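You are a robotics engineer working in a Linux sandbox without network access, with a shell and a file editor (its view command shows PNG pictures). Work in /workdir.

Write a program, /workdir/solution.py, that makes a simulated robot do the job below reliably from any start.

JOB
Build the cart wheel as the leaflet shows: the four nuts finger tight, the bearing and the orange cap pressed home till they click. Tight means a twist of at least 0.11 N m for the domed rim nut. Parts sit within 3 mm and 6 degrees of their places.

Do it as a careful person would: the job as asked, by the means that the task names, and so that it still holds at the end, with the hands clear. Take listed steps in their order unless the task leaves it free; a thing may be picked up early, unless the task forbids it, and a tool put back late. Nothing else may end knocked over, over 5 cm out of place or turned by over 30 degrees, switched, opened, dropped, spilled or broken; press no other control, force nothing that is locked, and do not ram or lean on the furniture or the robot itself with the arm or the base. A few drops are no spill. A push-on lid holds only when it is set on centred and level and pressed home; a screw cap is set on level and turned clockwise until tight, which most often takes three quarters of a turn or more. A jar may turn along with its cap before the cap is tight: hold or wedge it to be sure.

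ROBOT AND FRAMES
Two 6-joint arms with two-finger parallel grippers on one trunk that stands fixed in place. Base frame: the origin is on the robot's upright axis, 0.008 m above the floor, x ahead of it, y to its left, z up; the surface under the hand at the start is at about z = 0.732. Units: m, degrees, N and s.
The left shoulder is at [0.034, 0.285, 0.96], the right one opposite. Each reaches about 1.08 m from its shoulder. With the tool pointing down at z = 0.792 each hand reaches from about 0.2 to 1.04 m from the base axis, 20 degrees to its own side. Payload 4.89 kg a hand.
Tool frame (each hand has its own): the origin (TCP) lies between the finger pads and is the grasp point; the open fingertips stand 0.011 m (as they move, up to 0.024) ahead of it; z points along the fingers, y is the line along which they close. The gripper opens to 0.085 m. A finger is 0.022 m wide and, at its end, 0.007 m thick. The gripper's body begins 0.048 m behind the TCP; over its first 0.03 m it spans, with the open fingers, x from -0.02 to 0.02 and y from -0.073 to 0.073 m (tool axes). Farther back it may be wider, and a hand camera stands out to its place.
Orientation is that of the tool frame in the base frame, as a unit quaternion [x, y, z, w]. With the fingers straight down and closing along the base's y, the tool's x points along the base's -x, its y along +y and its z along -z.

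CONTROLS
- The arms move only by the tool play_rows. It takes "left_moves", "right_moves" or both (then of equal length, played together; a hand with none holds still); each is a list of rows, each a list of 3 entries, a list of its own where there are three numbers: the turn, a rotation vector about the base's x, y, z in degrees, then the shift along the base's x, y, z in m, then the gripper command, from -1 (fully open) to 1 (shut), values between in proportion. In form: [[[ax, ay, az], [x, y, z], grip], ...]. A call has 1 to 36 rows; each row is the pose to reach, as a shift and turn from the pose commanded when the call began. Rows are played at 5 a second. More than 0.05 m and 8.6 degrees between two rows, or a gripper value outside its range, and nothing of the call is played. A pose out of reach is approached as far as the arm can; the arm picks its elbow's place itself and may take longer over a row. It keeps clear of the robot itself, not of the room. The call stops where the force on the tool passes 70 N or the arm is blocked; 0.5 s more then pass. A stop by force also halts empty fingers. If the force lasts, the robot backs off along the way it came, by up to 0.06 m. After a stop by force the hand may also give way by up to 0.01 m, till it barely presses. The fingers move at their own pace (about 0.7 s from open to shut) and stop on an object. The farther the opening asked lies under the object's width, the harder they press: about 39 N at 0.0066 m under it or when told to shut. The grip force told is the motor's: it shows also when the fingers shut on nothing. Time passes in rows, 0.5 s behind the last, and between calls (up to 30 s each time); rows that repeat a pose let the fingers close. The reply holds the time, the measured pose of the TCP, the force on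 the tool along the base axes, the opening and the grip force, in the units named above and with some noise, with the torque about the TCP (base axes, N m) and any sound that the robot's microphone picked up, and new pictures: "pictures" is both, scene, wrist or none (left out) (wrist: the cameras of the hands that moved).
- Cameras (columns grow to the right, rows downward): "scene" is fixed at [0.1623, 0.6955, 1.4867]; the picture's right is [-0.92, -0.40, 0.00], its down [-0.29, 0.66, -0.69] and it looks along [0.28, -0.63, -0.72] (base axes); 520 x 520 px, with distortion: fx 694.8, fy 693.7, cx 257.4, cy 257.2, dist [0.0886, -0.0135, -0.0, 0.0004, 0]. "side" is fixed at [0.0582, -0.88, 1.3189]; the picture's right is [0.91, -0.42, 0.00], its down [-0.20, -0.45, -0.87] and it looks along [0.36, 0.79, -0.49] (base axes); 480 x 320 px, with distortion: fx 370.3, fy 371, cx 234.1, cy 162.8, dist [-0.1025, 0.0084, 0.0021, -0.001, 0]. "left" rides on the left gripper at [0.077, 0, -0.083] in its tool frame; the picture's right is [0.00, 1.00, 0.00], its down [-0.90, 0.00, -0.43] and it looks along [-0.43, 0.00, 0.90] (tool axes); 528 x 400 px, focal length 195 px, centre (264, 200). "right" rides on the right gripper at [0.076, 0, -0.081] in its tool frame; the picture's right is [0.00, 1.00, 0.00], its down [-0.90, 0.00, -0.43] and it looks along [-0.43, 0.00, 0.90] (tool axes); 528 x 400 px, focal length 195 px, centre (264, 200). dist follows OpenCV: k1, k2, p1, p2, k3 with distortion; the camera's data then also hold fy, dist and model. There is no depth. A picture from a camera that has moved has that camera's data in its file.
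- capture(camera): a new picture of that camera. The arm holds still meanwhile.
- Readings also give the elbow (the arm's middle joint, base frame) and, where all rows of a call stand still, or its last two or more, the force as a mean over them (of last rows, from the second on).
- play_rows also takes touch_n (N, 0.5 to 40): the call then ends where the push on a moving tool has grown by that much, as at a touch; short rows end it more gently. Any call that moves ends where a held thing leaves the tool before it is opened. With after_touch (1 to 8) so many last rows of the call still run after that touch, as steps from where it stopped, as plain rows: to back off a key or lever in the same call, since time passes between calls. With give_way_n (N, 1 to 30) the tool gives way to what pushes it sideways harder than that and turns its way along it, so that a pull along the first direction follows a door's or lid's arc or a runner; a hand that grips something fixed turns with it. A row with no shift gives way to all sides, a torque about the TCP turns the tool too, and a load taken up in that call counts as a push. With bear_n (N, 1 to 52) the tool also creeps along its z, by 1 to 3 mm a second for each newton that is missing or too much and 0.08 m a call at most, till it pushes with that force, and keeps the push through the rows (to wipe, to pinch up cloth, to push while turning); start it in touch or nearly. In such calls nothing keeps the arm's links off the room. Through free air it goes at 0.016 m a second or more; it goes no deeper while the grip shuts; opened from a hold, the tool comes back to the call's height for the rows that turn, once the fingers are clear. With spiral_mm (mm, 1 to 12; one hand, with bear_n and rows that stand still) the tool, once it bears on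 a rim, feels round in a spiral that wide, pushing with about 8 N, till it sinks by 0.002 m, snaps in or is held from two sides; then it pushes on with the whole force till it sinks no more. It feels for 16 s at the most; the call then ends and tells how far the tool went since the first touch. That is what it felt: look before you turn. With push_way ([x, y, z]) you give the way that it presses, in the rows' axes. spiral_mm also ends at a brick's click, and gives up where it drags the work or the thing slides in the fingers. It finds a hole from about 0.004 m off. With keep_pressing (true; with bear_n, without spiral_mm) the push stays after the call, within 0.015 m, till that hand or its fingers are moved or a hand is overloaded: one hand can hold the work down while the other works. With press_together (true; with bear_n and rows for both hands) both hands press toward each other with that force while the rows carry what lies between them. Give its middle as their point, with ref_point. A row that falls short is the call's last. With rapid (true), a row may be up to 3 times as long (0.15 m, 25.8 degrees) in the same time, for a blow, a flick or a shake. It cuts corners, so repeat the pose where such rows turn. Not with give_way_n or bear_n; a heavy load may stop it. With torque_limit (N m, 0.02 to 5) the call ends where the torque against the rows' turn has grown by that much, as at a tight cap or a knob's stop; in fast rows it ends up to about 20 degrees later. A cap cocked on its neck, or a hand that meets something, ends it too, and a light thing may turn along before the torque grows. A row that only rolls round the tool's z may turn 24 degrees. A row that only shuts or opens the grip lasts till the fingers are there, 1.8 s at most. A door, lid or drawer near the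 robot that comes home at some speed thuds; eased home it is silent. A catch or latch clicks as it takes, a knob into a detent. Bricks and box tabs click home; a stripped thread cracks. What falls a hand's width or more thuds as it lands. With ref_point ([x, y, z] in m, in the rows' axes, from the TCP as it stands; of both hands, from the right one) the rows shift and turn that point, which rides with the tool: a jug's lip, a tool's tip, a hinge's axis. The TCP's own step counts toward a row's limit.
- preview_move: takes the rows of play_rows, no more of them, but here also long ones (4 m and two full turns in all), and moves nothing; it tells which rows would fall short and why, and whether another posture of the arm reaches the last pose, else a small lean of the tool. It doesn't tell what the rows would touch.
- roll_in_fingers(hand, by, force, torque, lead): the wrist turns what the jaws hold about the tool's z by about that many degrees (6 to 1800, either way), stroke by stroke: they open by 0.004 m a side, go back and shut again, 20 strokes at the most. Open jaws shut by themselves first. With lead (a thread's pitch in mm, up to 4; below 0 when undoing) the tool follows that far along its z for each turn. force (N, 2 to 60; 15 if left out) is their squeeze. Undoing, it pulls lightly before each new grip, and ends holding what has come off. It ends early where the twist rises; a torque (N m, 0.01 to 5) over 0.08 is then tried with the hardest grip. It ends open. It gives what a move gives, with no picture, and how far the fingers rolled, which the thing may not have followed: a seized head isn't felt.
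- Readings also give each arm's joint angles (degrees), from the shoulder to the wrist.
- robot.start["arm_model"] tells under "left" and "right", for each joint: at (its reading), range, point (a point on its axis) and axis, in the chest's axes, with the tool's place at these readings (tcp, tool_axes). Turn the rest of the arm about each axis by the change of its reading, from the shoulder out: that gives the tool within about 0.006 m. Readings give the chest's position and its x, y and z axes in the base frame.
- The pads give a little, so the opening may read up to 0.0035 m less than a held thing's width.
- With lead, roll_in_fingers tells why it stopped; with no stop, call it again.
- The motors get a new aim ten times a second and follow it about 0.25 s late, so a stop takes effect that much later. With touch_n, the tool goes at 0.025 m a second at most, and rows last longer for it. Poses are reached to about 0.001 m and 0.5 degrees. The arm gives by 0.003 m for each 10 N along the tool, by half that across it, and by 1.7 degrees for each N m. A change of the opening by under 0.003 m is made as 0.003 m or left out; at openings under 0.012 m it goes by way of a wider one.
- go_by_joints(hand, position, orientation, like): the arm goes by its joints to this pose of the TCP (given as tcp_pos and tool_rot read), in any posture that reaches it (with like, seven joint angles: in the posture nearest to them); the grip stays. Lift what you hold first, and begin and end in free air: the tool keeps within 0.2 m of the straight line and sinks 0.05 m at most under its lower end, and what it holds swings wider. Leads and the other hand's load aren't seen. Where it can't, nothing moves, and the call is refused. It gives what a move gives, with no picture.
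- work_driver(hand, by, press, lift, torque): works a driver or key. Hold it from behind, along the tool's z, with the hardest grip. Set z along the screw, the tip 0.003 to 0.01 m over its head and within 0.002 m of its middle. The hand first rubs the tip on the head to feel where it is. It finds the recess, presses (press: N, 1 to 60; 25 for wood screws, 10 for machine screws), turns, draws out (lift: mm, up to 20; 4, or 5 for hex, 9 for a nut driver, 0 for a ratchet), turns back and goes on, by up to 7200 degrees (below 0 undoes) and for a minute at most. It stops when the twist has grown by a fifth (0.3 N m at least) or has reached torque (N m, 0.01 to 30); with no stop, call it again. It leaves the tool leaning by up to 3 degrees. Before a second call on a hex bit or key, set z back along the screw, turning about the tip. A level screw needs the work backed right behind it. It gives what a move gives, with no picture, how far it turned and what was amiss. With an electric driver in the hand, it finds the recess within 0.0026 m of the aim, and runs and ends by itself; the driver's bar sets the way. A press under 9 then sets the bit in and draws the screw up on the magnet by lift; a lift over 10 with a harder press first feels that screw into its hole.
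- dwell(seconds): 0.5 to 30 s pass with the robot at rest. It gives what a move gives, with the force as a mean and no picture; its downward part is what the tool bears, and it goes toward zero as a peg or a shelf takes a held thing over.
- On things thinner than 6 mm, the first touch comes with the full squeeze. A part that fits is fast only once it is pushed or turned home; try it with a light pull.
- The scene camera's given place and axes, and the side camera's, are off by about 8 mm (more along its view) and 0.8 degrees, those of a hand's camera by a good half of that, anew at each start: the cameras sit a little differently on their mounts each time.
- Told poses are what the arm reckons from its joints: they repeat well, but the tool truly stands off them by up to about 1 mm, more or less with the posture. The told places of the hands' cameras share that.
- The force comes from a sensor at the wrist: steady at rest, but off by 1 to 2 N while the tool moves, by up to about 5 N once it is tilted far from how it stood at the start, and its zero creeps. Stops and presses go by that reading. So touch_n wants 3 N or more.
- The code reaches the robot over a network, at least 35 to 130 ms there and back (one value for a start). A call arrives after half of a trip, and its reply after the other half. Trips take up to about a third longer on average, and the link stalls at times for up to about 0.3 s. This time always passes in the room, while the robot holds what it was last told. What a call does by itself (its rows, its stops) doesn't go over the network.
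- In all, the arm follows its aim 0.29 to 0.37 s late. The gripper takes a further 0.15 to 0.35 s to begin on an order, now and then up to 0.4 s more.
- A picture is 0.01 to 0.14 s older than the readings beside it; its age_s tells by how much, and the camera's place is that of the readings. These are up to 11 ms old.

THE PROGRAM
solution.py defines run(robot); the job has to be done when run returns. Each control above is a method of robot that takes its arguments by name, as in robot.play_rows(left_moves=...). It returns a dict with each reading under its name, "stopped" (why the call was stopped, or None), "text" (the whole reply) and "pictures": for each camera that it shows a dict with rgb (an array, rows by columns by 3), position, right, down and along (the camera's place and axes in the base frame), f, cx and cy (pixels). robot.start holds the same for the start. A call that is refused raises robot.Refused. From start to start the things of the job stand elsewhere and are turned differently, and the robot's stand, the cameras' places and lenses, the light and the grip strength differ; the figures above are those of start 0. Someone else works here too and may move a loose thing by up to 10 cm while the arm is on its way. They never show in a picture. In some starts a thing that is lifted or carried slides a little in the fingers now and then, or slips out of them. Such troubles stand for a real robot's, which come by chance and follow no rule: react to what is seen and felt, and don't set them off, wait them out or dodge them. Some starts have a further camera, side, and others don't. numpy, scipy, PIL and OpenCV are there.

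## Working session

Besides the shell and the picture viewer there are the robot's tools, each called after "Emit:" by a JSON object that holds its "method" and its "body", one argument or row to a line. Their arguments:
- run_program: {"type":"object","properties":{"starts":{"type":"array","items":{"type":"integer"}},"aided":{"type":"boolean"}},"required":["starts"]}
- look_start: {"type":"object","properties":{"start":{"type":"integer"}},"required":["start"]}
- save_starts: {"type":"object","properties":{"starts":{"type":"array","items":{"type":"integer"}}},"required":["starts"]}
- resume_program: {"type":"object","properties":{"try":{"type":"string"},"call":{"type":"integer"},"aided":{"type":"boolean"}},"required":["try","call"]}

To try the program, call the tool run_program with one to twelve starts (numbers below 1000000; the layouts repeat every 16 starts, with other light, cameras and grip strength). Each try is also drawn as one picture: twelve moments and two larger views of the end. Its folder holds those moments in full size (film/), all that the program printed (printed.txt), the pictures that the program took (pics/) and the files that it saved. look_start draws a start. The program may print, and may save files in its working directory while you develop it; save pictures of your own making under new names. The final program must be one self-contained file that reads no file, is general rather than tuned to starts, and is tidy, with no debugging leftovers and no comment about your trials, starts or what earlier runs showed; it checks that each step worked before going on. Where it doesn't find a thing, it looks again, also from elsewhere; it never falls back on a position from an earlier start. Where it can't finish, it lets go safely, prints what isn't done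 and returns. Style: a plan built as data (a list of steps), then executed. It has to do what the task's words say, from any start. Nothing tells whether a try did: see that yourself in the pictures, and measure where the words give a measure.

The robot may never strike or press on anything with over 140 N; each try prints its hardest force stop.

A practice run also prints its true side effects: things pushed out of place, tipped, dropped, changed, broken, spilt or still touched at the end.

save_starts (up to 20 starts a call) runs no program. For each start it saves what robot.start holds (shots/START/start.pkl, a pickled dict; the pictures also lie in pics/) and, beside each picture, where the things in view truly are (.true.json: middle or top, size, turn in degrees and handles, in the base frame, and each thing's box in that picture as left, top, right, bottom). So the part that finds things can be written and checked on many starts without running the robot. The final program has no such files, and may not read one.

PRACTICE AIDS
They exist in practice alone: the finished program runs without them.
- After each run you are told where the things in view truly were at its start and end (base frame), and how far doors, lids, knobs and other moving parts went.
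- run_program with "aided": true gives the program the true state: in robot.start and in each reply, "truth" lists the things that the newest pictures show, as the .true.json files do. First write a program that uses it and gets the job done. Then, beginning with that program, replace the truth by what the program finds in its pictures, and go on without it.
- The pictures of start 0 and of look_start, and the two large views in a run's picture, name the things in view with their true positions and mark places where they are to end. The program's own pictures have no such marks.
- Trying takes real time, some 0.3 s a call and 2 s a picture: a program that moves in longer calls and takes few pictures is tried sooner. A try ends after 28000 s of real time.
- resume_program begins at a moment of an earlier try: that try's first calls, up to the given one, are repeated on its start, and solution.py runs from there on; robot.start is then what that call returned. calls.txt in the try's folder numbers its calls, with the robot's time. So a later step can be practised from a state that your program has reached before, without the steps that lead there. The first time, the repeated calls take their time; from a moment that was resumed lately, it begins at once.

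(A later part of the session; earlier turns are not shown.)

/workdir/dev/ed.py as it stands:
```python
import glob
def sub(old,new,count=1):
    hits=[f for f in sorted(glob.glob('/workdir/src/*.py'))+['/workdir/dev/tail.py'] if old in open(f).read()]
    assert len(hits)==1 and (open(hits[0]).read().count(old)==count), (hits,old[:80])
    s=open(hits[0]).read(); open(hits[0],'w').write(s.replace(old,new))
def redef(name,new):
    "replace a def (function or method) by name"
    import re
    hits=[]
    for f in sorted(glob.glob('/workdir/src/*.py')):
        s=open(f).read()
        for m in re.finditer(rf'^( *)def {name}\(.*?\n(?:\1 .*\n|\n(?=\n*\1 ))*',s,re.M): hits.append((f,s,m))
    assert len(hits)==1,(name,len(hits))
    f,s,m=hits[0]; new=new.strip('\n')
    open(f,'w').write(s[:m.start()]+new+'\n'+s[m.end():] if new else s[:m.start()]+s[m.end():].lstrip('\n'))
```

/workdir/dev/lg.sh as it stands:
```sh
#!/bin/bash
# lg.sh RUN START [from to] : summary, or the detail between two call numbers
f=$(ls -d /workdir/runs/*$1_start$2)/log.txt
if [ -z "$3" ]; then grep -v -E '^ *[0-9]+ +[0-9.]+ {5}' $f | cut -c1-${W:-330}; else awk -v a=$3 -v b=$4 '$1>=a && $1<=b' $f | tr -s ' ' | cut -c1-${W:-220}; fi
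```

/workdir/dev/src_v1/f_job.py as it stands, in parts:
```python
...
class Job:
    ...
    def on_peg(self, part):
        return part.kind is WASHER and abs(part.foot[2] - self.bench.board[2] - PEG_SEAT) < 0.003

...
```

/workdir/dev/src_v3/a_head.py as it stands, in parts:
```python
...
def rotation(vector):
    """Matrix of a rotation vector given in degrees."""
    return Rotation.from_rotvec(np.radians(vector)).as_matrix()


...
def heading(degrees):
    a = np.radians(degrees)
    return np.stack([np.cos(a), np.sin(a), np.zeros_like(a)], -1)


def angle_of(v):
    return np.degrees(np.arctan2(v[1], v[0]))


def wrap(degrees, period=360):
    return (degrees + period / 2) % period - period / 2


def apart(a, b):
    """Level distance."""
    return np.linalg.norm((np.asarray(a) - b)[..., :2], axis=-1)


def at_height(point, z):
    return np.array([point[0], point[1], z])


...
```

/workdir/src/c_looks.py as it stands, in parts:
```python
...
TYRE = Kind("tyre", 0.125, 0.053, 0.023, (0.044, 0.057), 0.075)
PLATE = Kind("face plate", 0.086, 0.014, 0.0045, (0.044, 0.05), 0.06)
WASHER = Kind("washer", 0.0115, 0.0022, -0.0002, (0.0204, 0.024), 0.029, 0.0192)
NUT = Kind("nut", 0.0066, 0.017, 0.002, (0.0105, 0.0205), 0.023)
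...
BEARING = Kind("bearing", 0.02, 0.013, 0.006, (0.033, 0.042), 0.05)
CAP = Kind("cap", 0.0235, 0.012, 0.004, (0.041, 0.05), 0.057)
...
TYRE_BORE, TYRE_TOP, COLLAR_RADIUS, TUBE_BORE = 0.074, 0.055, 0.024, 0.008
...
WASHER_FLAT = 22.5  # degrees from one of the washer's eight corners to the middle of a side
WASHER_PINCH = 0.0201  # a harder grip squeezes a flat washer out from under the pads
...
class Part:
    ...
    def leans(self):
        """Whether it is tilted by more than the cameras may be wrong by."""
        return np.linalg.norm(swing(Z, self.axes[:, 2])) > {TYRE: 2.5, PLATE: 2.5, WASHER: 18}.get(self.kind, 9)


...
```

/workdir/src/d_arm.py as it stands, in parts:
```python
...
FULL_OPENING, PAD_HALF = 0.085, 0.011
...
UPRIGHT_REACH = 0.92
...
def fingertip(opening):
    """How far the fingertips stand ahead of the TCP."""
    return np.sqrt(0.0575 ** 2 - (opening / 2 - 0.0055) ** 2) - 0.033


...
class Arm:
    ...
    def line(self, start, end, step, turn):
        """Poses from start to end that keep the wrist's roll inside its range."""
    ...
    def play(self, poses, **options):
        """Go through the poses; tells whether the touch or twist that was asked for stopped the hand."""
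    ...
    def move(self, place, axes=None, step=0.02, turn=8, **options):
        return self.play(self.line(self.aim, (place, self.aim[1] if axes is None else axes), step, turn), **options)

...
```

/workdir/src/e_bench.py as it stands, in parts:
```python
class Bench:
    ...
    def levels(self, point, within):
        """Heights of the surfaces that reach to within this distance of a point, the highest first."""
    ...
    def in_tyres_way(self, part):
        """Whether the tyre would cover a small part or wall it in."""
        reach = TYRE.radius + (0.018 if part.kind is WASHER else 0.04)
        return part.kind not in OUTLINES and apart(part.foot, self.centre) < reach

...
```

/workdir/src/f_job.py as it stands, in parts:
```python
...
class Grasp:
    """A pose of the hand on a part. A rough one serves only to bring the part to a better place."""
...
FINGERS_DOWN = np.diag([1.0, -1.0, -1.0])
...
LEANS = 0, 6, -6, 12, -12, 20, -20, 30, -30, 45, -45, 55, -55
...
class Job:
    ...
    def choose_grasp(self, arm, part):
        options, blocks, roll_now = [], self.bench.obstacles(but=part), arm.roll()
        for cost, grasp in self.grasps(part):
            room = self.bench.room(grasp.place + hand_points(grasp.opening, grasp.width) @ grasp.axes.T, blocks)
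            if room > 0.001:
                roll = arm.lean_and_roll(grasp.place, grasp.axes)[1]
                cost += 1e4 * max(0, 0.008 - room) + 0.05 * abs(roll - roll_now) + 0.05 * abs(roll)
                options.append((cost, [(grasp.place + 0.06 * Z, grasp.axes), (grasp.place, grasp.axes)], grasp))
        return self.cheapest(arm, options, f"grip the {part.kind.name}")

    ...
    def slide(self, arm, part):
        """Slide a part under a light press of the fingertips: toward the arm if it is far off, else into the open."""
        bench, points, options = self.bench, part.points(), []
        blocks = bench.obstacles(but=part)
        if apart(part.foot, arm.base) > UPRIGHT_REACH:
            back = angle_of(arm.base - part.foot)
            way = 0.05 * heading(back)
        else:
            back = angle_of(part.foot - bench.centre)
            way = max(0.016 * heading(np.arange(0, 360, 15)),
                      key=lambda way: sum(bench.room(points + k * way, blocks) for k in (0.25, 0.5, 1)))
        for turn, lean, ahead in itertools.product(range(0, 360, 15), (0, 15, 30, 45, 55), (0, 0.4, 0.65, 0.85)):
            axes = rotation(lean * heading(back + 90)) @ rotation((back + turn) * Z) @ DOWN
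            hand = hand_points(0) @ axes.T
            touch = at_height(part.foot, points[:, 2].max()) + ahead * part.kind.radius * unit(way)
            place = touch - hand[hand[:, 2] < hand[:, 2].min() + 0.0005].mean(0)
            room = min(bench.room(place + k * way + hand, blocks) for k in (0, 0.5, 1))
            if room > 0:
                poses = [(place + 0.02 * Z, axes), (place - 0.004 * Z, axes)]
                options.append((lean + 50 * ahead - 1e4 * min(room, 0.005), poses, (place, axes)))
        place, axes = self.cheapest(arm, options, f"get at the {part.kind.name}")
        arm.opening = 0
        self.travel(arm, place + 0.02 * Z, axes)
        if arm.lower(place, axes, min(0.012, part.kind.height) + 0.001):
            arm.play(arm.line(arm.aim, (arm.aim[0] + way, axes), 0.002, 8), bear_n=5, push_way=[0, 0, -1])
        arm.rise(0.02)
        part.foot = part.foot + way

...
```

Emit:
{"method": "run_program", "body": {
  "starts": [150,2070,154],
  "aided": true
}}

```text
start 150: the program ran to its end; ended at 1609 s after 861 calls; force stops 0; side effects: none; picture: runs/046_start150/film.png
truly, at the start (base frame, m): flat-free tyre middle [0.601, 0.363, 0.769], turned 78.0 degrees; rim face plate middle [1.035, -0.061, 0.75], turned -54.0 degrees; bearing spacer tube middle [0.887, -0.183, 0.764], turned 133.0 degrees; rim washer middle [0.626, 0.116, 0.753], turned -51.0 degrees; rim washer middle [0.665, 0.068, 0.753], turned -51.0 degrees; rim washer middle [0.704, 0.02, 0.753], turned -51.0 degrees; rim washer middle [0.743, -0.028, 0.753], turned -51.0 degrees; wheel bearing middle [1.078, -0.301, 0.737], turned -117.0 degrees; hub dust cap middle [1.136, -0.16, 0.747], turned -67.0 degrees; domed rim nut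 middle [0.608, 0.067, 0.737], turned -113.0 degrees; domed rim nut middle [0.928, -0.198, 0.749], turned 84.0 degrees; domed rim nut middle [0.799, -0.17, 0.737], turned -133.0 degrees; domed rim nut middle [0.921, -0.247, 0.749], turned -102.0 degrees; wheel rim middle [0.792, 0.115, 0.781], turned -51.0 degrees; cart wheel kit board middle [0.792, 0.115, 0.747], turned -51.0 degrees
truly, at the end (base frame, m): flat-free tyre middle [0.791, 0.115, 0.772], turned 53.0 degrees; rim face plate middle [0.791, 0.115, 0.806], turned -51.0 degrees; bearing spacer tube middle [0.791, 0.115, 0.786], turned 94.0 degrees; rim washer middle [0.786, 0.061, 0.803], turned -112.0 degrees; rim washer middle [0.738, 0.121, 0.803], turned -59.0 degrees; rim washer middle [0.797, 0.169, 0.803], turned -59.0 degrees; rim washer middle [0.845, 0.11, 0.803], turned -111.0 degrees; wheel bearing middle [0.791, 0.115, 0.815], turned -90.0 degrees; hub dust cap middle [1.138, -0.161, 0.746], turned -68.0 degrees; domed rim nut middle [0.786, 0.062, 0.812], turned 71.0 degrees; domed rim nut middle [0.738, 0.121, 0.812], turned 83.0 degrees; domed rim nut middle [0.797, 0.169, 0.812], turned 136.0 degrees; domed rim nut middle [0.845, 0.11, 0.812], turned 76.0 degrees
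Not done: press on the cap; take the hands clear
178:face plate slipped out of fingers; 738:bearing slipped out of fingers; 771:right hand finds no way to grip ca; 783:right hand finds no way to get at ; 795:right hand finds no way to grip ca; 807:right hand finds no way to get at ; 819:right hand finds no way to grip ca; 831:right hand finds no way to get at ; 843:right hand finds no way to grip ca; 855:right hand finds no way to get at ;

start 2070: the program ran to its end; ended at 1495 s after 756 calls; force stops 0; side effects: none; picture: runs/046_start2070/film.png
truly, at the start (base frame, m): flat-free tyre middle [0.594, 0.293, 0.769], turned 78.0 degrees; rim face plate middle [1.028, -0.131, 0.75], turned -54.0 degrees; bearing spacer tube middle [0.88, -0.253, 0.764], turned 133.0 degrees; rim washer middle [0.619, 0.046, 0.753], turned -51.0 degrees; rim washer middle [0.658, -0.002, 0.753], turned -51.0 degrees; rim washer middle [0.697, -0.05, 0.753], turned -51.0 degrees; rim washer middle [0.736, -0.098, 0.753], turned -51.0 degrees; wheel bearing middle [1.071, -0.371, 0.738], turned -117.0 degrees; hub dust cap middle [1.129, -0.23, 0.747], turned -67.0 degrees; domed rim nut middle [0.6, -0.003, 0.738], turned -113.0 degrees; domed rim nut middle [0.921, -0.268, 0.75], turned 84.0 degrees; domed rim nut middle [0.792, -0.24, 0.738], turned -133.0 degrees; domed rim nut middle [0.913, -0.317, 0.75], turned -102.0 degrees; wheel rim middle [0.784, 0.045, 0.781], turned -51.0 degrees
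truly, at the end (base frame, m): flat-free tyre middle [0.778, 0.046, 0.772], turned -40.0 degrees; rim face plate middle [0.778, 0.047, 0.806], turned -50.0 degrees; bearing spacer tube middle [0.778, 0.047, 0.786], turned 175.0 degrees; rim washer middle [0.724, 0.052, 0.803], turned -67.0 degrees; rim washer middle [0.784, 0.1, 0.803], turned -13.0 degrees; rim washer middle [0.772, -0.007, 0.803], turned -35.0 degrees; rim washer middle [0.831, 0.041, 0.803], turned -111.0 degrees; wheel bearing middle [0.778, 0.046, 0.815], turned -119.0 degrees; hub dust cap middle [1.15, -0.238, 0.737], turned -63.0 degrees; domed rim nut middle [0.783, 0.1, 0.813], turned 59.0 degrees; domed rim nut middle [0.724, 0.052, 0.813], turned -7.0 degrees; domed rim nut middle [0.772, -0.007, 0.813], turned 49.0 degrees; domed rim nut middle [0.831, 0.041, 0.813], turned 34.0 degrees
Not done: press on the cap; take the hands clear
655:right hand finds no way to grip ca; 702:right hand finds no way to get at ; 710:right hand finds no way to grip ca; 718:right hand finds no way to get at ; 726:right hand finds no way to grip ca; 734:right hand finds no way to get at ; 742:right hand finds no way to grip ca; 750:right hand finds no way to get at ;

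start 154: the program ran to its end; ended at 1200 s after 651 calls; force stops 0; side effects: none; picture: runs/046_start154/film.png
truly, at the start (base frame, m): flat-free tyre middle [0.516, 0.291, 0.775], turned -17.0 degrees; rim face plate middle [0.527, -0.276, 0.756], turned -72.0 degrees; bearing spacer tube middle [0.519, -0.44, 0.77], turned 36.0 degrees; rim washer middle [0.352, 0.081, 0.759], turned -92.0 degrees; rim washer middle [0.349, 0.019, 0.759], turned -92.0 degrees; rim washer middle [0.346, -0.043, 0.759], turned -92.0 degrees; rim washer middle [0.344, -0.104, 0.759], turned -92.0 degrees; wheel bearing middle [0.317, -0.281, 0.755], turned -166.0 degrees; hub dust cap middle [0.652, -0.519, 0.743], turned 177.0 degrees; domed rim nut middle [0.366, -0.172, 0.755], turned 110.0 degrees; domed rim nut middle [0.303, -0.435, 0.755], turned 53.0 degrees; domed rim nut middle [0.323, -0.162, 0.755], turned -54.0 degrees; domed rim nut middle [0.319, -0.339, 0.755], turned 124.0 degrees; wheel rim middle [0.475, -0.029, 0.787], turned -92.0 degrees; cart wheel leaflet middle [0.823, -0.092, 0.87], turned -110.0 degrees; cart wheel kit board middle [0.475, -0.029, 0.753], turned -92.0 degrees
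truly, at the end (base frame, m): flat-free tyre middle [0.476, -0.028, 0.778], turned -96.0 degrees; rim face plate middle [0.476, -0.029, 0.812], turned -92.0 degrees; bearing spacer tube middle [0.476, -0.03, 0.792], turned 51.0 degrees; rim washer middle [0.437, -0.066, 0.809], turned -153.0 degrees; rim washer middle [0.439, 0.011, 0.809], turned -85.0 degrees; rim washer middle [0.515, 0.009, 0.809], turned -85.0 degrees; rim washer middle [0.513, -0.069, 0.809], turned -153.0 degrees; wheel bearing middle [0.476, -0.029, 0.821], turned -165.0 degrees; hub dust cap middle [0.476, -0.029, 0.826], turned -152.0 degrees; domed rim nut middle [0.515, 0.008, 0.818], turned -118.0 degrees; domed rim nut middle [0.513, -0.068, 0.818], turned -20.0 degrees; domed rim nut middle [0.436, -0.066, 0.818], turned -4.0 degrees; domed rim nut middle [0.439, 0.011, 0.818], turned 2.0 degrees
The wheel is built.
281:nut slipped out of fingers; 499:right hand fell short of its aim;
```

```bash
cd /workdir && W=190 dev/lg.sh 046 2070 648 702 | grep -v -E "STEP|survey *$|preview" | cut -c1-175; W=190 dev/lg.sh 046 150 760 783 | grep -v -E "STEP|survey *$" | tail -8;  grep -E "measure_studs|  calibrate" runs/046_start2070/log.txt; W=190 dev/lg.sh 046 154 494 499 | grep -v STEP
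```

```text
 648 1287.0 lower<feel_height r 10 [ 0.2 -0.9 103.3] F [ 1. -0. 0.] Tz=-0.02 w=0.0/36 the force on the tool changed by as much 
 648 1287.0 feel_height 79.1
 649 1289.4 press_home<fit_bearing r 8 [ 0.3 -0.8 102.8] F [-1. -1. 20.] Tz=-0.01 w=0.0/36 
 650 1291.9 press_home<fit_bearing r 8 [ 0.1 -0.6 101.7] F [-7. -5. 35.] Tz=-0.01 w=0.0/36 heard: snap 
 651 1293.7 move<press_home r 5 [ 0. -0.6 116.6] F [ 1. -0. -1.] Tz=-0.04 w=0.0/33 
 653 1297.4 glide<travel r 13 [ -10.2 -419. 74.7] F [1. 0. 0.] Tz=0.0 w=0.0/33 PIC
 654 1299.5 glide<travel r 6 [ 18.9 -456.9 79.5] F [ 1. -0. 0.] Tz=0.03 w=0.0/33 PIC
 655 1301.3 glide<travel r 5 [ 40.9 -406.5 79.2] F [ 2. -1. -0.] Tz=0.03 w=0.0/33 PIC
 655 1301.3 inspect <cap [ 94. -431. -5.] lean=17 s=0.98 err=[-0.5 1.9 11. ] dyaw=69 tilt=25>
 655 1301.3 TROUBLE fit_cap the right hand finds no way to grip the cap
 657 1305.5 glide<travel r 11 [-77.9 -55. 134.4] F [ 1. -0. -0.] Tz=-0.02 w=0.0/33 PIC
 658 1307.4 glide<travel r 5 [-24.8 -40.2 133.8] F [ 0. -0. -1.] Tz=-0.03 w=0.0/34 PIC
 659 1309.2 glide<travel r 5 [-63.3 -1.2 133.8] F [ 1. 0. -1.] Tz=-0.01 w=0.0/33 PIC
 659 1309.2 inspect 
 659 1309.2 survey <cap [ 94. -431. -5.] 0.98>
 661 1313.1 glide<travel r 13 [ -0.3 -455.8 79.2] F [1. 0. 0.] Tz=-0.02 w=0.0/33 PIC
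 662 1314.9 glide<travel r 5 [ 41.8 -419.5 80. ] F [1. 0. 0.] Tz=-0.02 w=0.0/33 PIC
 663 1316.7 glide<travel r 4 [ -4.5 -405. 78.9] F [ 1. -0. 0.] Tz=0.0 w=0.0/33 PIC
 663 1316.7 inspect <cap [ 94. -431. -4.] lean=17 s=0.98 err=[-0.9 1.9 12.2] dyaw=69 tilt=25>
 665 1320.8 glide<travel r 8 [ 80.9 -428.4 58.3] F [1. 0. 0.] Tz=0.02 w=0.0/33 
 666 1324.3 lower<slide r 16 [ 81.1 -427.7 33.7] F [ 1. -1. 1.] Tz=0.06 w=0.0/33 the force on the tool changed by as much 
 667 1330.1 slide<take r 25 [ 38.7 -403.7 23.3] F [5. 1. 4.] Tz=0.06 w=0.0/33 
 668 1331.3 move<rise r 2 [ 37.6 -403.7 39.8] F [1. 0. 0.] Tz=-0.02 w=0.0/33 
 668 1331.3 slide 
 668 1331.3 take False 0.0
 668 1331.3 survey <cap [ 50. -406. -4.] 0.98>
 670 1334.0 glide<travel r 7 [ -25.7 -410.8 77.8] F [ 1. -0. -0.] Tz=0.0 w=0.0/33 PIC
 671 1335.8 glide<travel r 5 [ 5.2 -363.4 78.5] F [ 1. -0. -0.] Tz=0.0 w=0.0/33 PIC
 672 1337.7 glide<travel r 5 [ -49.2 -363.9 79.3] F [ 1. 0. -1.] Tz=-0.02 w=0.0/33 PIC
 672 1337.7 inspect 
 674 1339.5 glide<travel r 4 [ -36. -366.9 114.5] F [ 1. -1. -0.] Tz=0.0 w=0.0/33 PIC
 674 1339.5 survey <cap [ 97. -436. -12.] 0.91>
 676 1341.6 glide<travel r 5 [ 42.4 -417. 79.9] F [ 1. -0. -0.] Tz=0.0 w=0.0/33 PIC
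 677 1343.3 glide<travel r 4 [ -7.1 -416.6 78.4] F [ 1. -1. 0.] Tz=0.04 w=0.0/33 PIC
 678 1345.0 glide<travel r 4 [ 8.9 -462.1 79.9] F [ 1. -0. -0.] Tz=0.02 w=0.0/33 PIC
 678 1345.0 inspect <cap [ 94. -433. -5.] lean=16 s=0.98 err=[-0.9 2.1 10.2] dyaw=68 tilt=23>
 680 1348.8 glide<travel r 7 [ 75.1 -422.6 56.9] F [1. 0. 1.] Tz=-0.03 w=0.0/33 
 681 1352.0 lower<slide r 16 [ 75.3 -424.2 34.4] F [2. 0. 1.] Tz=0.03 w=0.0/33 the force on the tool changed by as much 
 682 1357.9 slide<take r 25 [ 33. -399.8 23.6] F [5. 1. 4.] Tz=-0.01 w=0.0/32 
 683 1359.1 move<rise r 2 [ 31.7 -399.6 40.2] F [ 1. 0. -0.] Tz=0.03 w=0.0/33 
 683 1359.1 slide 
 683 1359.1 take False 0.0
 683 1359.1 survey <cap [ 51. -409. -5.] 0.98>
 685 1361.7 glide<travel r 8 [ -0.3 -359.2 77. ] F [ 1. -0. -0.] Tz=0.01 w=0.0/33 PIC
 686 1363.5 glide<travel r 5 [ -51.8 -374.1 79.3] F [ 1. -1. -0.] Tz=0.01 w=0.0/33 PIC
 687 1365.3 glide<travel r 5 [ -15.7 -412.9 78.7] F [ 1. -1. -0.] Tz=0.01 w=0.0/33 PIC
 687 1365.3 inspect 
 689 1367.4 glide<travel r 5 [ -35.4 -369. 114.8] F [ 1. -1. -1.] Tz=0.0 w=0.0/33 PIC
 689 1367.4 survey <cap [ 99. -446. -12.] 0.94>
 691 1369.5 glide<travel r 5 [ 2.5 -395.4 78.9] F [ 1. -0. -0.] Tz=0.02 w=0.0/33 PIC
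 692 1371.3 glide<travel r 5 [ 10.1 -444.1 79.8] F [ 1. 0. -0.] Tz=-0.03 w=0.0/33 PIC
 693 1373.2 glide<travel r 5 [ 50.2 -406.1 78.9] F [ 1. -0. 0.] Tz=-0.01 w=0.0/33 PIC
 693 1373.2 inspect <cap [ 98. -444. -8.] lean=11 s=0.98 err=[0.3 1.1 6.9] dyaw=69 tilt=17>
 695 1376.8 glide<travel r 7 [ 77.1 -436.3 52.6] F [ 1. -0. 0.] Tz=0.07 w=0.0/32 
 696 1379.6 lower<slide r 16 [ 75.6 -436.4 31.2] F [ 2. -0. 1.] Tz=0.03 w=0.0/33 the force on the tool changed by as much 
 697 1385.7 slide<take r 26 [ 35.6 -419.7 21.3] F [26. -6. 4.] Tz=-0.14 w=0.0/33 
 698 1386.9 move<rise r 2 [ 32. -411.8 36.8] F [1. 0. 0.] Tz=-0.02 w=0.0/33 
 698 1386.9 slide 
 698 1386.9 take False 0.0
 698 1386.9 survey <cap [ 54. -419. -8.] 0.98>
 700 1389.9 glide<travel r 10 [ -24.5 -471.8 74.3] F [ 1. -0. -0.] Tz=0.03 w=0.0/33 PIC
 701 1391.7 glide<travel r 5 [ 19.8 -445.5 75.7] F [1. 0. 0.] Tz=0.0 w=0.0/33 PIC
 702 1393.4 glide<travel r 4 [ -24.1 -429.7 76.6] F [ 1. -0. 0.] Tz=0.0 w=0.0/32 PIC
 702 1393.4 inspect <cap [ 106. -452. -12.] lean=0 s=0.98 err=[ 2.4 -0.3 1.1] dyaw=63 tilt=0>
 702 1393.4 TROUBLE fit_cap the right hand finds no way to get at the cap
 777 1432.1 survey <cap [ 96. -430. -6.] 0.97>
 778 1433.1 move<rise l 1 [ 9.2 -36.6 164.2] F [0. 0. 0.] Tz=-0.01 w=0.0/32 
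 779 1436.5 glide<withdraw l 14 [ 4. 468.5 337.1] F [ 0. -1. -0.] Tz=-0.01 w=0.0/31 
 781 1440.9 glide<travel r 18 [ 50.6 -329.6 88.7] F [-0. -0. 3.] Tz=0.05 w=50.8/0 PIC
 782 1442.6 glide<travel r 5 [ 41.2 -380.7 88.6] F [-0. 0. 2.] Tz=0.04 w=50.8/0 PIC
 783 1444.3 glide<travel r 5 [ 83.1 -350.4 88.5] F [0. 0. 2.] Tz=0.05 w=50.8/0 PIC
 783 1444.3 inspect <cap [ 96. -430. -6.] lean=19 s=0.97 err=[-1.8 2.4 8.6] dyaw=69 tilt=26>
 783 1444.3 TROUBLE fit_cap the right hand finds no way to get at the cap
  22   36.5   calibrate [784.5  45.9 744.5] [ 2.5  4.3 -1.8 -8.3  7.8 -1.5]
  41   67.5   calibrate [784.3  45.3 743.3] [ 2.7 -1.5 -6.5  3.9 -2.3 -2.2]
 161  283.2   measure_studs [785.2  45.4 744.1] 84.4 err [0.2 0.4 1.1] 0.4
 190  342.1 STEP measure_studs
 194  348.0   measure_studs [785.3  46.2 744.1] 84.1 err [0.3 1.2 1.1] 0.1
 278  507.5 STEP measure_studs
 282  513.8   measure_studs [785.7  45.6 744.1] 83.8 err [0.7 0.6 1.1] -0.2
 494 908.6 preview right hand would fall short: row 12 (row 12: the arm would meet the robot's body; short by 0.033 m and 0.0 degrees; no clear postu
 495 908.6 preview right hand would fall short: row 9, 10, 11, 12 (row 9: the arm would meet the robot's body; short by 0.003 m and 3.0 degrees; anot
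 496 908.6 preview right hand would fall short: row 2, 3 (row 2: the arm would meet the robot's body; short by 0.02 m and 2.0 degrees; no clear postu
 497 908.6 choose_grasp rough=True lean=6 roll=-1 open=24
 498 912.9 glide<travel r 7 [-149. -416.3 53. ] F [-0. 0. -1.] Tz=0.01 w=24.0/0 
 499 915.2 lower<close_on r 12 [-148.9 -416.2 30. ] F [-0. 1. -0.] Tz=0.02 w=24.0/0 right hand out of reach, approached as f 
 499 915.2 TROUBLE fit_nut the right hand fell short of its aim
```

```bash
cd /workdir/dev && python3 - <<'EOF'
from ed import *
sub('''            arm.play(arm.line(arm.aim, (arm.aim[0] + way, axes), 0.002, 8), bear_n=5, push_way=[0, 0, -1])
''','''            pressed = arm.aim[0] - 0.0018 * Z
            arm.move(pressed)
            arm.move(pressed + way, step=0.002, touch_n=10)
''')
redef('grasps','''
    def grip_frame(self, arm, part):
        """The place and the axes from which grips on a part are laid out, and the fingertips' height over that place."""
        bench, kind, foot = self.bench, part.kind, part.foot
        if kind is WASHER:
            by_corners = part.under or bench.on_peg(part) and bench.in_tyres_way(part)
            tips = -0.003 if bench.on_peg(part) and not part.under or part.leans() else 0.0008 if part.under else kind.tips
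            return foot, part.axes @ rotation(0 * Z if by_corners else WASHER_FLAT * Z), tips
        if kind in (PLATE, BEARING, CAP) and apart(foot, arm.base) > UPRIGHT_REACH + 0.08:
            # At full stretch the hand can only point straight away from the shoulder.
            ground = bench.levels(foot, kind.radius)[0] if part.leans() else foot[2]
            outward = angle_of(foot - arm.base) - 3 * np.sign(arm.base[1])
            return at_height(foot, ground), rotation(outward * Z), kind.tips if kind is PLATE else 0.0025
        return foot, part.axes, 0.0005 if part.lying else kind.tips

    def grasps(self, arm, part):
        """The ways to grip a part, each with its cost."""
        kind, (foot, frame, tips) = part.kind, self.grip_frame(arm, part)
        flat_washer = kind is WASHER and not (part.under or part.leans() or self.bench.on_peg(part))
        for turn, lean in itertools.product(range(0, 360, 15), LEANS):
            width, shut, rough, cost = 2 * kind.radius, kind.shut, part.leans(), abs(lean) * 4
            corner = PAD_HALF * np.sin(np.radians(lean))
            shift = np.array([-0.7 * corner, 0, tips + abs(corner)])
            if part.lying:
                along, across = abs(heading(turn))[1::-1]
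                width = kind.height * along + 2.2 * kind.radius * across
                rough = turn != 0 or lean not in ((0, 6) if kind is NUT else (6, 12))
                cost = cost + 3 * abs(wrap(turn, 90)) if rough else 12 - lean
                shift[0] = shift[0] if rough else kind.height / 2 - min(PAD_HALF, 0.26 * kind.height)
            elif kind is TYRE:
                width, shift[1] = TYRE.radius - TYRE_BORE, (TYRE.radius + TYRE_BORE) / 2
            elif kind is PLATE:
                width, rough = 2 * COLLAR_RADIUS, rough or lean != 0
            elif kind is WASHER and rough:
                shift = tips * Z
            elif flat_washer:
                # Only the pads' corners get low enough on a washer that lies flat.
                if turn % 45 or abs(lean) < 20:
                    continue
                shut, rough, cost = WASHER_PINCH, True, 2 * abs(45 - abs(lean))
                shift[0] = -np.sign(lean) * PAD_HALF * np.cos(np.radians(lean))
            else:
                rough = rough or lean != 0 or turn % {WASHER: 45, NUT: 60}.get(kind, 15) != 0
            opening = kind.opening + part.lying * (width - 2 * kind.radius)
            axes = frame @ rotation(turn * Z) @ rotation(lean * Y) @ FINGERS_DOWN
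            for aside in (0, -0.004, 0.004, -0.008, 0.008) if rough and not flat_washer else (0,):
                place = foot + frame @ rotation(turn * Z) @ (shift + aside * X) - fingertip(width) * axes[:, 2]
                yield (cost + 400 * rough + 1e6 * aside ** 2 + 1000 * abs(axes[2, 1]),
                       Grasp(part, place, axes, width, opening, shut, tips, rough))
''')
sub('''in self.grasps(part):''','''in self.grasps(arm, part):''')
EOF
grep -n -B1 -A6 "tips = 0.0005 if part.lying" src_v3/f_job.py; cd ..; W=170 dev/lg.sh 038 137 220 226 | head -12
```

```text
264-        kind, raised = part.kind, part.under or self.bench.on_peg(part)
265:        tips = 0.0005 if part.lying else 0.0008 if part.under else kind.tips
266-        if self.bench.on_peg(part) or kind is WASHER and part.leans():
267-            tips = -0.003
268-        by_corners = raised and (part.under or self.bench.in_tyres_way(part))
269-        frame = part.axes @ rotation(WASHER_FLAT * (kind is WASHER and not by_corners) * Z)
270-        for turn, lean in itertools.product(range(0, 360, 15), (0, 6, -6, 12, -12, 20, -20, 30, -30, 45, -45)):
271-            width, shut, rough, cost = 2 * kind.radius, kind.shut, part.leans(), abs(lean) * 4
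 221 364.8 glide<travel r 9 [-92.8 175. 75.8] F [-0. -1. 0.] Tz=0.0 w=14.0/0 PIC
 222 366.5 glide<travel r 5 [-144.9 191.4 77. ] F [-0. -0. -0.] Tz=-0.01 w=14.0/0 PIC
 223 368.2 glide<travel r 5 [-134.2 137.4 75.8] F [-0. -0. -0.] Tz=0.0 w=14.0/0 PIC
 223 368.2 inspect <washer [-128. 104. 9.] lean=0 s=0.95 err=[-0.1 -0.8 -0.2] dyaw=67 tilt=0>
 224 368.2 choose_grasp rough=False lean=0 roll=71 open=29
 225 371.8 glide<travel r 8 [-127.8 104.3 49.5] F [-0. -0. 0.] Tz=0.01 w=28.8/0 
 226 373.9 lower<close_on r 7 [-127.6 104.7 30.1] F [-0. -1. 0.] Tz=0.01 w=28.8/0 
```

```bash
cd /workdir && wc -l src/* && grep -n "def \|^class " src/f_job.py | head -100
```

```text
   60 src/a_head.py
  125 src/b_vision.py
  259 src/c_looks.py
  184 src/d_arm.py
  114 src/e_bench.py
  874 src/f_job.py
 1616 total
4:class Grasp:
15:    def carried(self):
19:    def pose_for(self, foot, turn):
23:    def levelled(self, spin):
40:class Job:
41:    def __init__(self, robot):
48:    def body(self, arm):
52:    def lifted(self, arm, place, axes, cruise=CRUISE):
58:    def route(self, arm, place, axes, via=()):
75:    def travel(self, arm, place, axes, via=(), **options):
79:    def withdraw(self, arm):
85:    def make_way(self, arm):
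91:    def owner(self, kind):
95:    def arm_for(self, point, kind=None):
100:    def cheapest(self, arm, options, purpose):
116:    def view_poses(self, arm, point, height, spread):
129:    def views(self, point, height=0.14, spread=0.032, arm=None):
136:    def enough(self, look):
140:    def inspect(self, point, half=0.045):
164:    def grounded(self, part):
174:    def survey(self, spots):
187:    def sightings(self, shot, centre):
199:    def seek(self, wanted, near, sweeps):
213:    def guesses(self, worth_a_look, order):
223:    def find(self, kind, near):
229:    def find_big(self, kind):
242:    def close_in(self, kind, guess, height):
258:    def calibrate(self, arm):
277:    def measure_wheel(self):
288:    def measure_studs(self):
295:    def grip_frame(self, arm, part):
309:    def grasps(self, arm, part):
344:    def choose_grasp(self, arm, part):
354:    def close_on(self, arm, part):
370:    def slide(self, arm, part):
400:    def take(self, arm, part):
422:    def put_down(self, arm, turns, lying):
431:        def drawback(place):
460:    def hang_up(self, arm):
476:        def crowding(place, axes):
491:    def park(self, arm):
495:        def turns(place):
503:    def stand_up(self, arm):
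507:        def turns(place):
514:    def fetch(self, kind):
530:    def offer(self, arm, foot, spins=range(-180, 180, 15), cost=lambda place, axes: 0):
540:    def across_radius(self, place, axes):
544:    def off_gap(self, axes):
548:    def round_hub(self, arm, place):
557:    def insert(self, arm, place, axes, depth, enough, spiral=3, tries=2):
566:    def feel_height(self, point, force=4, hover=0.015, opening=0.0):
578:    def press_home(self, kind):
594:    def take_back(self, kind, top):
602:    def find_rim(self):
624:    def calibrate_helper(self):
628:    def find_small_parts(self):
636:    def clear_tyre_seat(self):
649:    def fit_tyre(self):
666:    def fit_plate(self):
684:    def fit_washer(self, stud):
702:    def washers_on(self, seat):
712:    def fit_nut(self, stud):
726:    def nut_on(self, stud):
731:    def start_nut(self, stud):
740:    def screw_down(self, arm, grasp):
759:    def set_in_hub(self, kind, depth):
773:    def fell_into_seat(self, kind):
780:    def ring_score(self, middle, radius, play):
785:    def fit_tube(self):
788:    def fit_bearing(self):
792:    def fit_cap(self):
796:    def hands_clear(self):
799:    def recover(self):
814:    def give_up(self):
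855:def carry_out(job, action, *arguments):
867:def run(robot):
```

```bash
cd /workdir && cat dev/build.sh dev/tail.py dev/ed.py dev/lg.sh dev/sm.sh
```

```text
#!/bin/bash
# build.sh [final | 'washer=0.5,nut=0.3']
cd /workdir; cat src/*.py > solution.py
if [ "$1" != final ]; then cat dev/tail.py >> solution.py; [ -z "$1" ] || sed "s/{DROPS}/dict($1)/" dev/stress.py >> solution.py; fi
python3 -m py_compile solution.py && wc -l solution.py


# ---------------------------------------------------------------- development logging
import sys, time, pickle, traceback
np.set_printoptions(precision=1, suppress=True, linewidth=220)
_LOG = open("log.txt", "w", buffering=1)
_S = dict(n=0, t=0, truth={}, job=None, pics={}, last=[])
def _say(*a): print(f"{_S['n']:4d} {_S['t']:6.1f}", *a, file=_LOG)
def _mm(p):
    j = _S["job"]
    return (j.bench.in_board(np.array(p)) if j and j.bench else np.array(p)) * 1e3
def _true(name, p):
    c = [t for t in _S["last"] if name.split()[-1] == t["name"].split()[-1]]
    return min(c, key=lambda t: np.linalg.norm(np.array(t["centre"]) - p), default=None)
def _part(p):
    t = _true(p.kind.name, p.foot)
    e = "" if t is None else f" err={(p.foot - at_height(t['centre'], t['foot_top_z'][0])) * 1e3} dyaw={wrap(angle_of(p.axes[:, 0]) - t['yaw']):.0f} tilt={t['tilt']}"
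    return f"<{p.kind.name.split()[-1]}{' lying' * p.lying} {_mm(p.foot).round()} lean={np.linalg.norm(swing(Z, p.axes[:, 2])):.0f} s={p.score:.2f}{e}>"
class _Robot:
    def __init__(s, robot): s.r = robot; s.start = robot.start; s.Refused = robot.Refused
    def preview_move(s, **k):
        r = s.r.preview_move(**k); _S["n"] += 1
        if "every row" not in r["text"]: _say("      preview", r["text"][:130])
        return r
    def roll_in_fingers(s, **k):
        r = s.r.roll_in_fingers(**k); _S["n"] += 1; _say("  roll", _mm(r["right_tcp_pos"]), r["right_grip_width"], r["text"][:200].replace("\n", " ")); return r
    def play_rows(s, **k):
        side = "left" if "left_moves" in k else "right"
        r = s.r.play_rows(**k); _S["n"] += 1; _S["t"] = r["t"]; _S["last"] = r.get("truth") or _S["last"]
        f, names = sys._getframe(3), []
        while f and len(names) < 2:
            if not f.f_code.co_name.startswith(("_", "<")): names.append(f.f_code.co_name)
            f = f.f_back
        extra = [l.split("): ")[-1][:110 if "spiral_mm" in k else 40] for l in r["text"].split("\n") if not l.startswith(("left_", "right_", "chest", "t:")) and "joints allow" not in l and "so far" not in l and "pics/" not in l]
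        p = np.array(r[side + "_tcp_pos"]); arm = getattr(_S["job"], side); held = ""
        if arm.load and r.get("truth"):
            t = _true(arm.load.part.kind.name, p)
            if t:
                R = Rotation.from_quat(r[side + "_tool_rot"]).as_matrix()
                held = f"held{((np.array(t['centre']) - p) @ R - arm.load.carried().mean(0)) * 1e3} tilt={t['tilt']}"
        _say("    ", "<".join(names), side[0], len(k[side + "_moves"]), _mm(p), "F", np.array(r[side + "_wrist_force"]).round(), f"Tz={r[side + '_wrist_torque'][2]} w={r[side + '_grip_width'] * 1e3:.1f}/{r[side + '_grasp_force']:.0f}", held, *extra, "PIC" * bool(r["pictures"]))
        if r["pictures"]:
            pic = dict(r["pictures"][side]); pic["rgb"] = cv2.imencode(".png", pic["rgb"])[1]
            with open("shots.pkl", "ab") as f: pickle.dump((_S["n"], pic, arm.mount, arm.wood, r.get("truth"), _S["job"].bench and (_S["job"].bench.centre, _S["job"].bench.stud_turn)), f)
        return r
def _wrap(name, show):
    f = getattr(Job, name)
    def _g(self, *a, **k):
        r = f(self, *a, **k); _say("  " + name, show(self, r, *a)); return r
    setattr(Job, name, _g)
def _wheel(j, *a):
    t = _true("rim", j.bench.centre)
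    return f"{j.bench.centre * 1e3} {j.bench.stud_turn:.1f} " + (f"err {(j.bench.centre - t['centre'] + 0.038 * Z) * 1e3} {wrap(j.bench.stud_turn - t['yaw'] - 45, 90):.1f}" if t else "")
_wrap("inspect", lambda j, r, *a: " ".join(map(_part, r)))
_seen = []
def _new(j, r, *a):
    new = [p for p in j.bench.loose if p not in _seen]; _seen.extend(new)
    return " ".join(_part(p).split(" lean")[0] + f" {p.score:.2f}>" for p in new)
_wrap("survey", _new)
_wrap("find_big", lambda j, r, *a: _part(r))
_wrap("choose_grasp", lambda j, r, arm, p: f"rough={r.rough} lean={np.linalg.norm(arm.lean_and_roll(r.place, r.axes)[0]):.0f} roll={arm.lean_and_roll(r.place, r.axes)[1]:.0f} open={r.opening * 1e3:.0f}")
_wrap("take", lambda j, r, arm, p: f"{r} {arm.width * 1e3:.1f}")
_wrap("insert", lambda j, r, *a: f"{r * 1e3:.1f} of {a[3] * 1e3:.1f}")
_wrap("feel_height", lambda j, r, *a: f"{(r - j.bench.centre[2]) * 1e3:.1f}")
_wrap("calibrate", lambda j, r, arm: f"{r[0] * 1e3} {arm.mount * 1e3}")
_wrap("measure_studs", _wheel)
_wrap("slide", lambda *a: "")
_init = Job.__init__
def _newinit(self, robot): _init(self, robot); _S["job"] = self
Job.__init__ = _newinit
def carry_out(job, action, *arguments):
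    name = action.__name__
    for job.setbacks in range(TRIES):
        _say("STEP", name, *[getattr(a, "name", a) for a in arguments])
        try:
            job.recover(); getattr(Job, name)(job, *arguments); return True
        except Trouble as trouble:
            _say("TROUBLE", name, trouble); _S.setdefault("tr", []).append(f"{_S['n']}:" + str(trouble).replace("the ", "")[:34] + ";")
    return False
_run = run
def run(robot):
    try: _run(_Robot(robot)); _say("END", f"cpu={time.process_time():.0f}"); print(*_S.get("tr", []))
    except Exception: _say("CRASH", traceback.format_exc()[-700:]); print("CRASH")
import glob
def sub(old,new,count=1):
    hits=[f for f in sorted(glob.glob('/workdir/src/*.py'))+['/workdir/dev/tail.py'] if old in open(f).read()]
    assert len(hits)==1 and (open(hits[0]).read().count(old)==count), (hits,old[:80])
    s=open(hits[0]).read(); open(hits[0],'w').write(s.replace(old,new))
def redef(name,new):
    "replace a def (function or method) by name"
    import re
    hits=[]
    for f in sorted(glob.glob('/workdir/src/*.py')):
        s=open(f).read()
        for m in re.finditer(rf'^( *)def {name}\(.*?\n(?:\1 .*\n|\n(?=\n*\1 ))*',s,re.M): hits.append((f,s,m))
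    assert len(hits)==1,(name,len(hits))
    f,s,m=hits[0]; new=new.strip('\n')
    open(f,'w').write(s[:m.start()]+new+'\n'+s[m.end():] if new else s[:m.start()]+s[m.end():].lstrip('\n'))
#!/bin/bash
# lg.sh RUN START [from to] : summary, or the detail between two call numbers
f=$(ls -d /workdir/runs/*$1_start$2)/log.txt
if [ -z "$3" ]; then grep -v -E '^ *[0-9]+ +[0-9.]+ {5}' $f | cut -c1-${W:-330}; else awk -v a=$3 -v b=$4 '$1>=a && $1<=b' $f | tr -s ' ' | cut -c1-${W:-220}; fi
#!/bin/bash
# sm.sh RUN START FROM [TO]: compact summary from a call number on
f=$(ls -d /workdir/runs/*$1_start$2)/log.txt
grep -v -E '^ *[0-9]+ +[0-9.]+ {5}' $f | grep -v "STEP recover" | awk -v a=$3 -v b=${4:-99999} '$1>=a && $1<=b {$2=""; print}' | tr -s ' ' | cut -c1-${W:-170}
```

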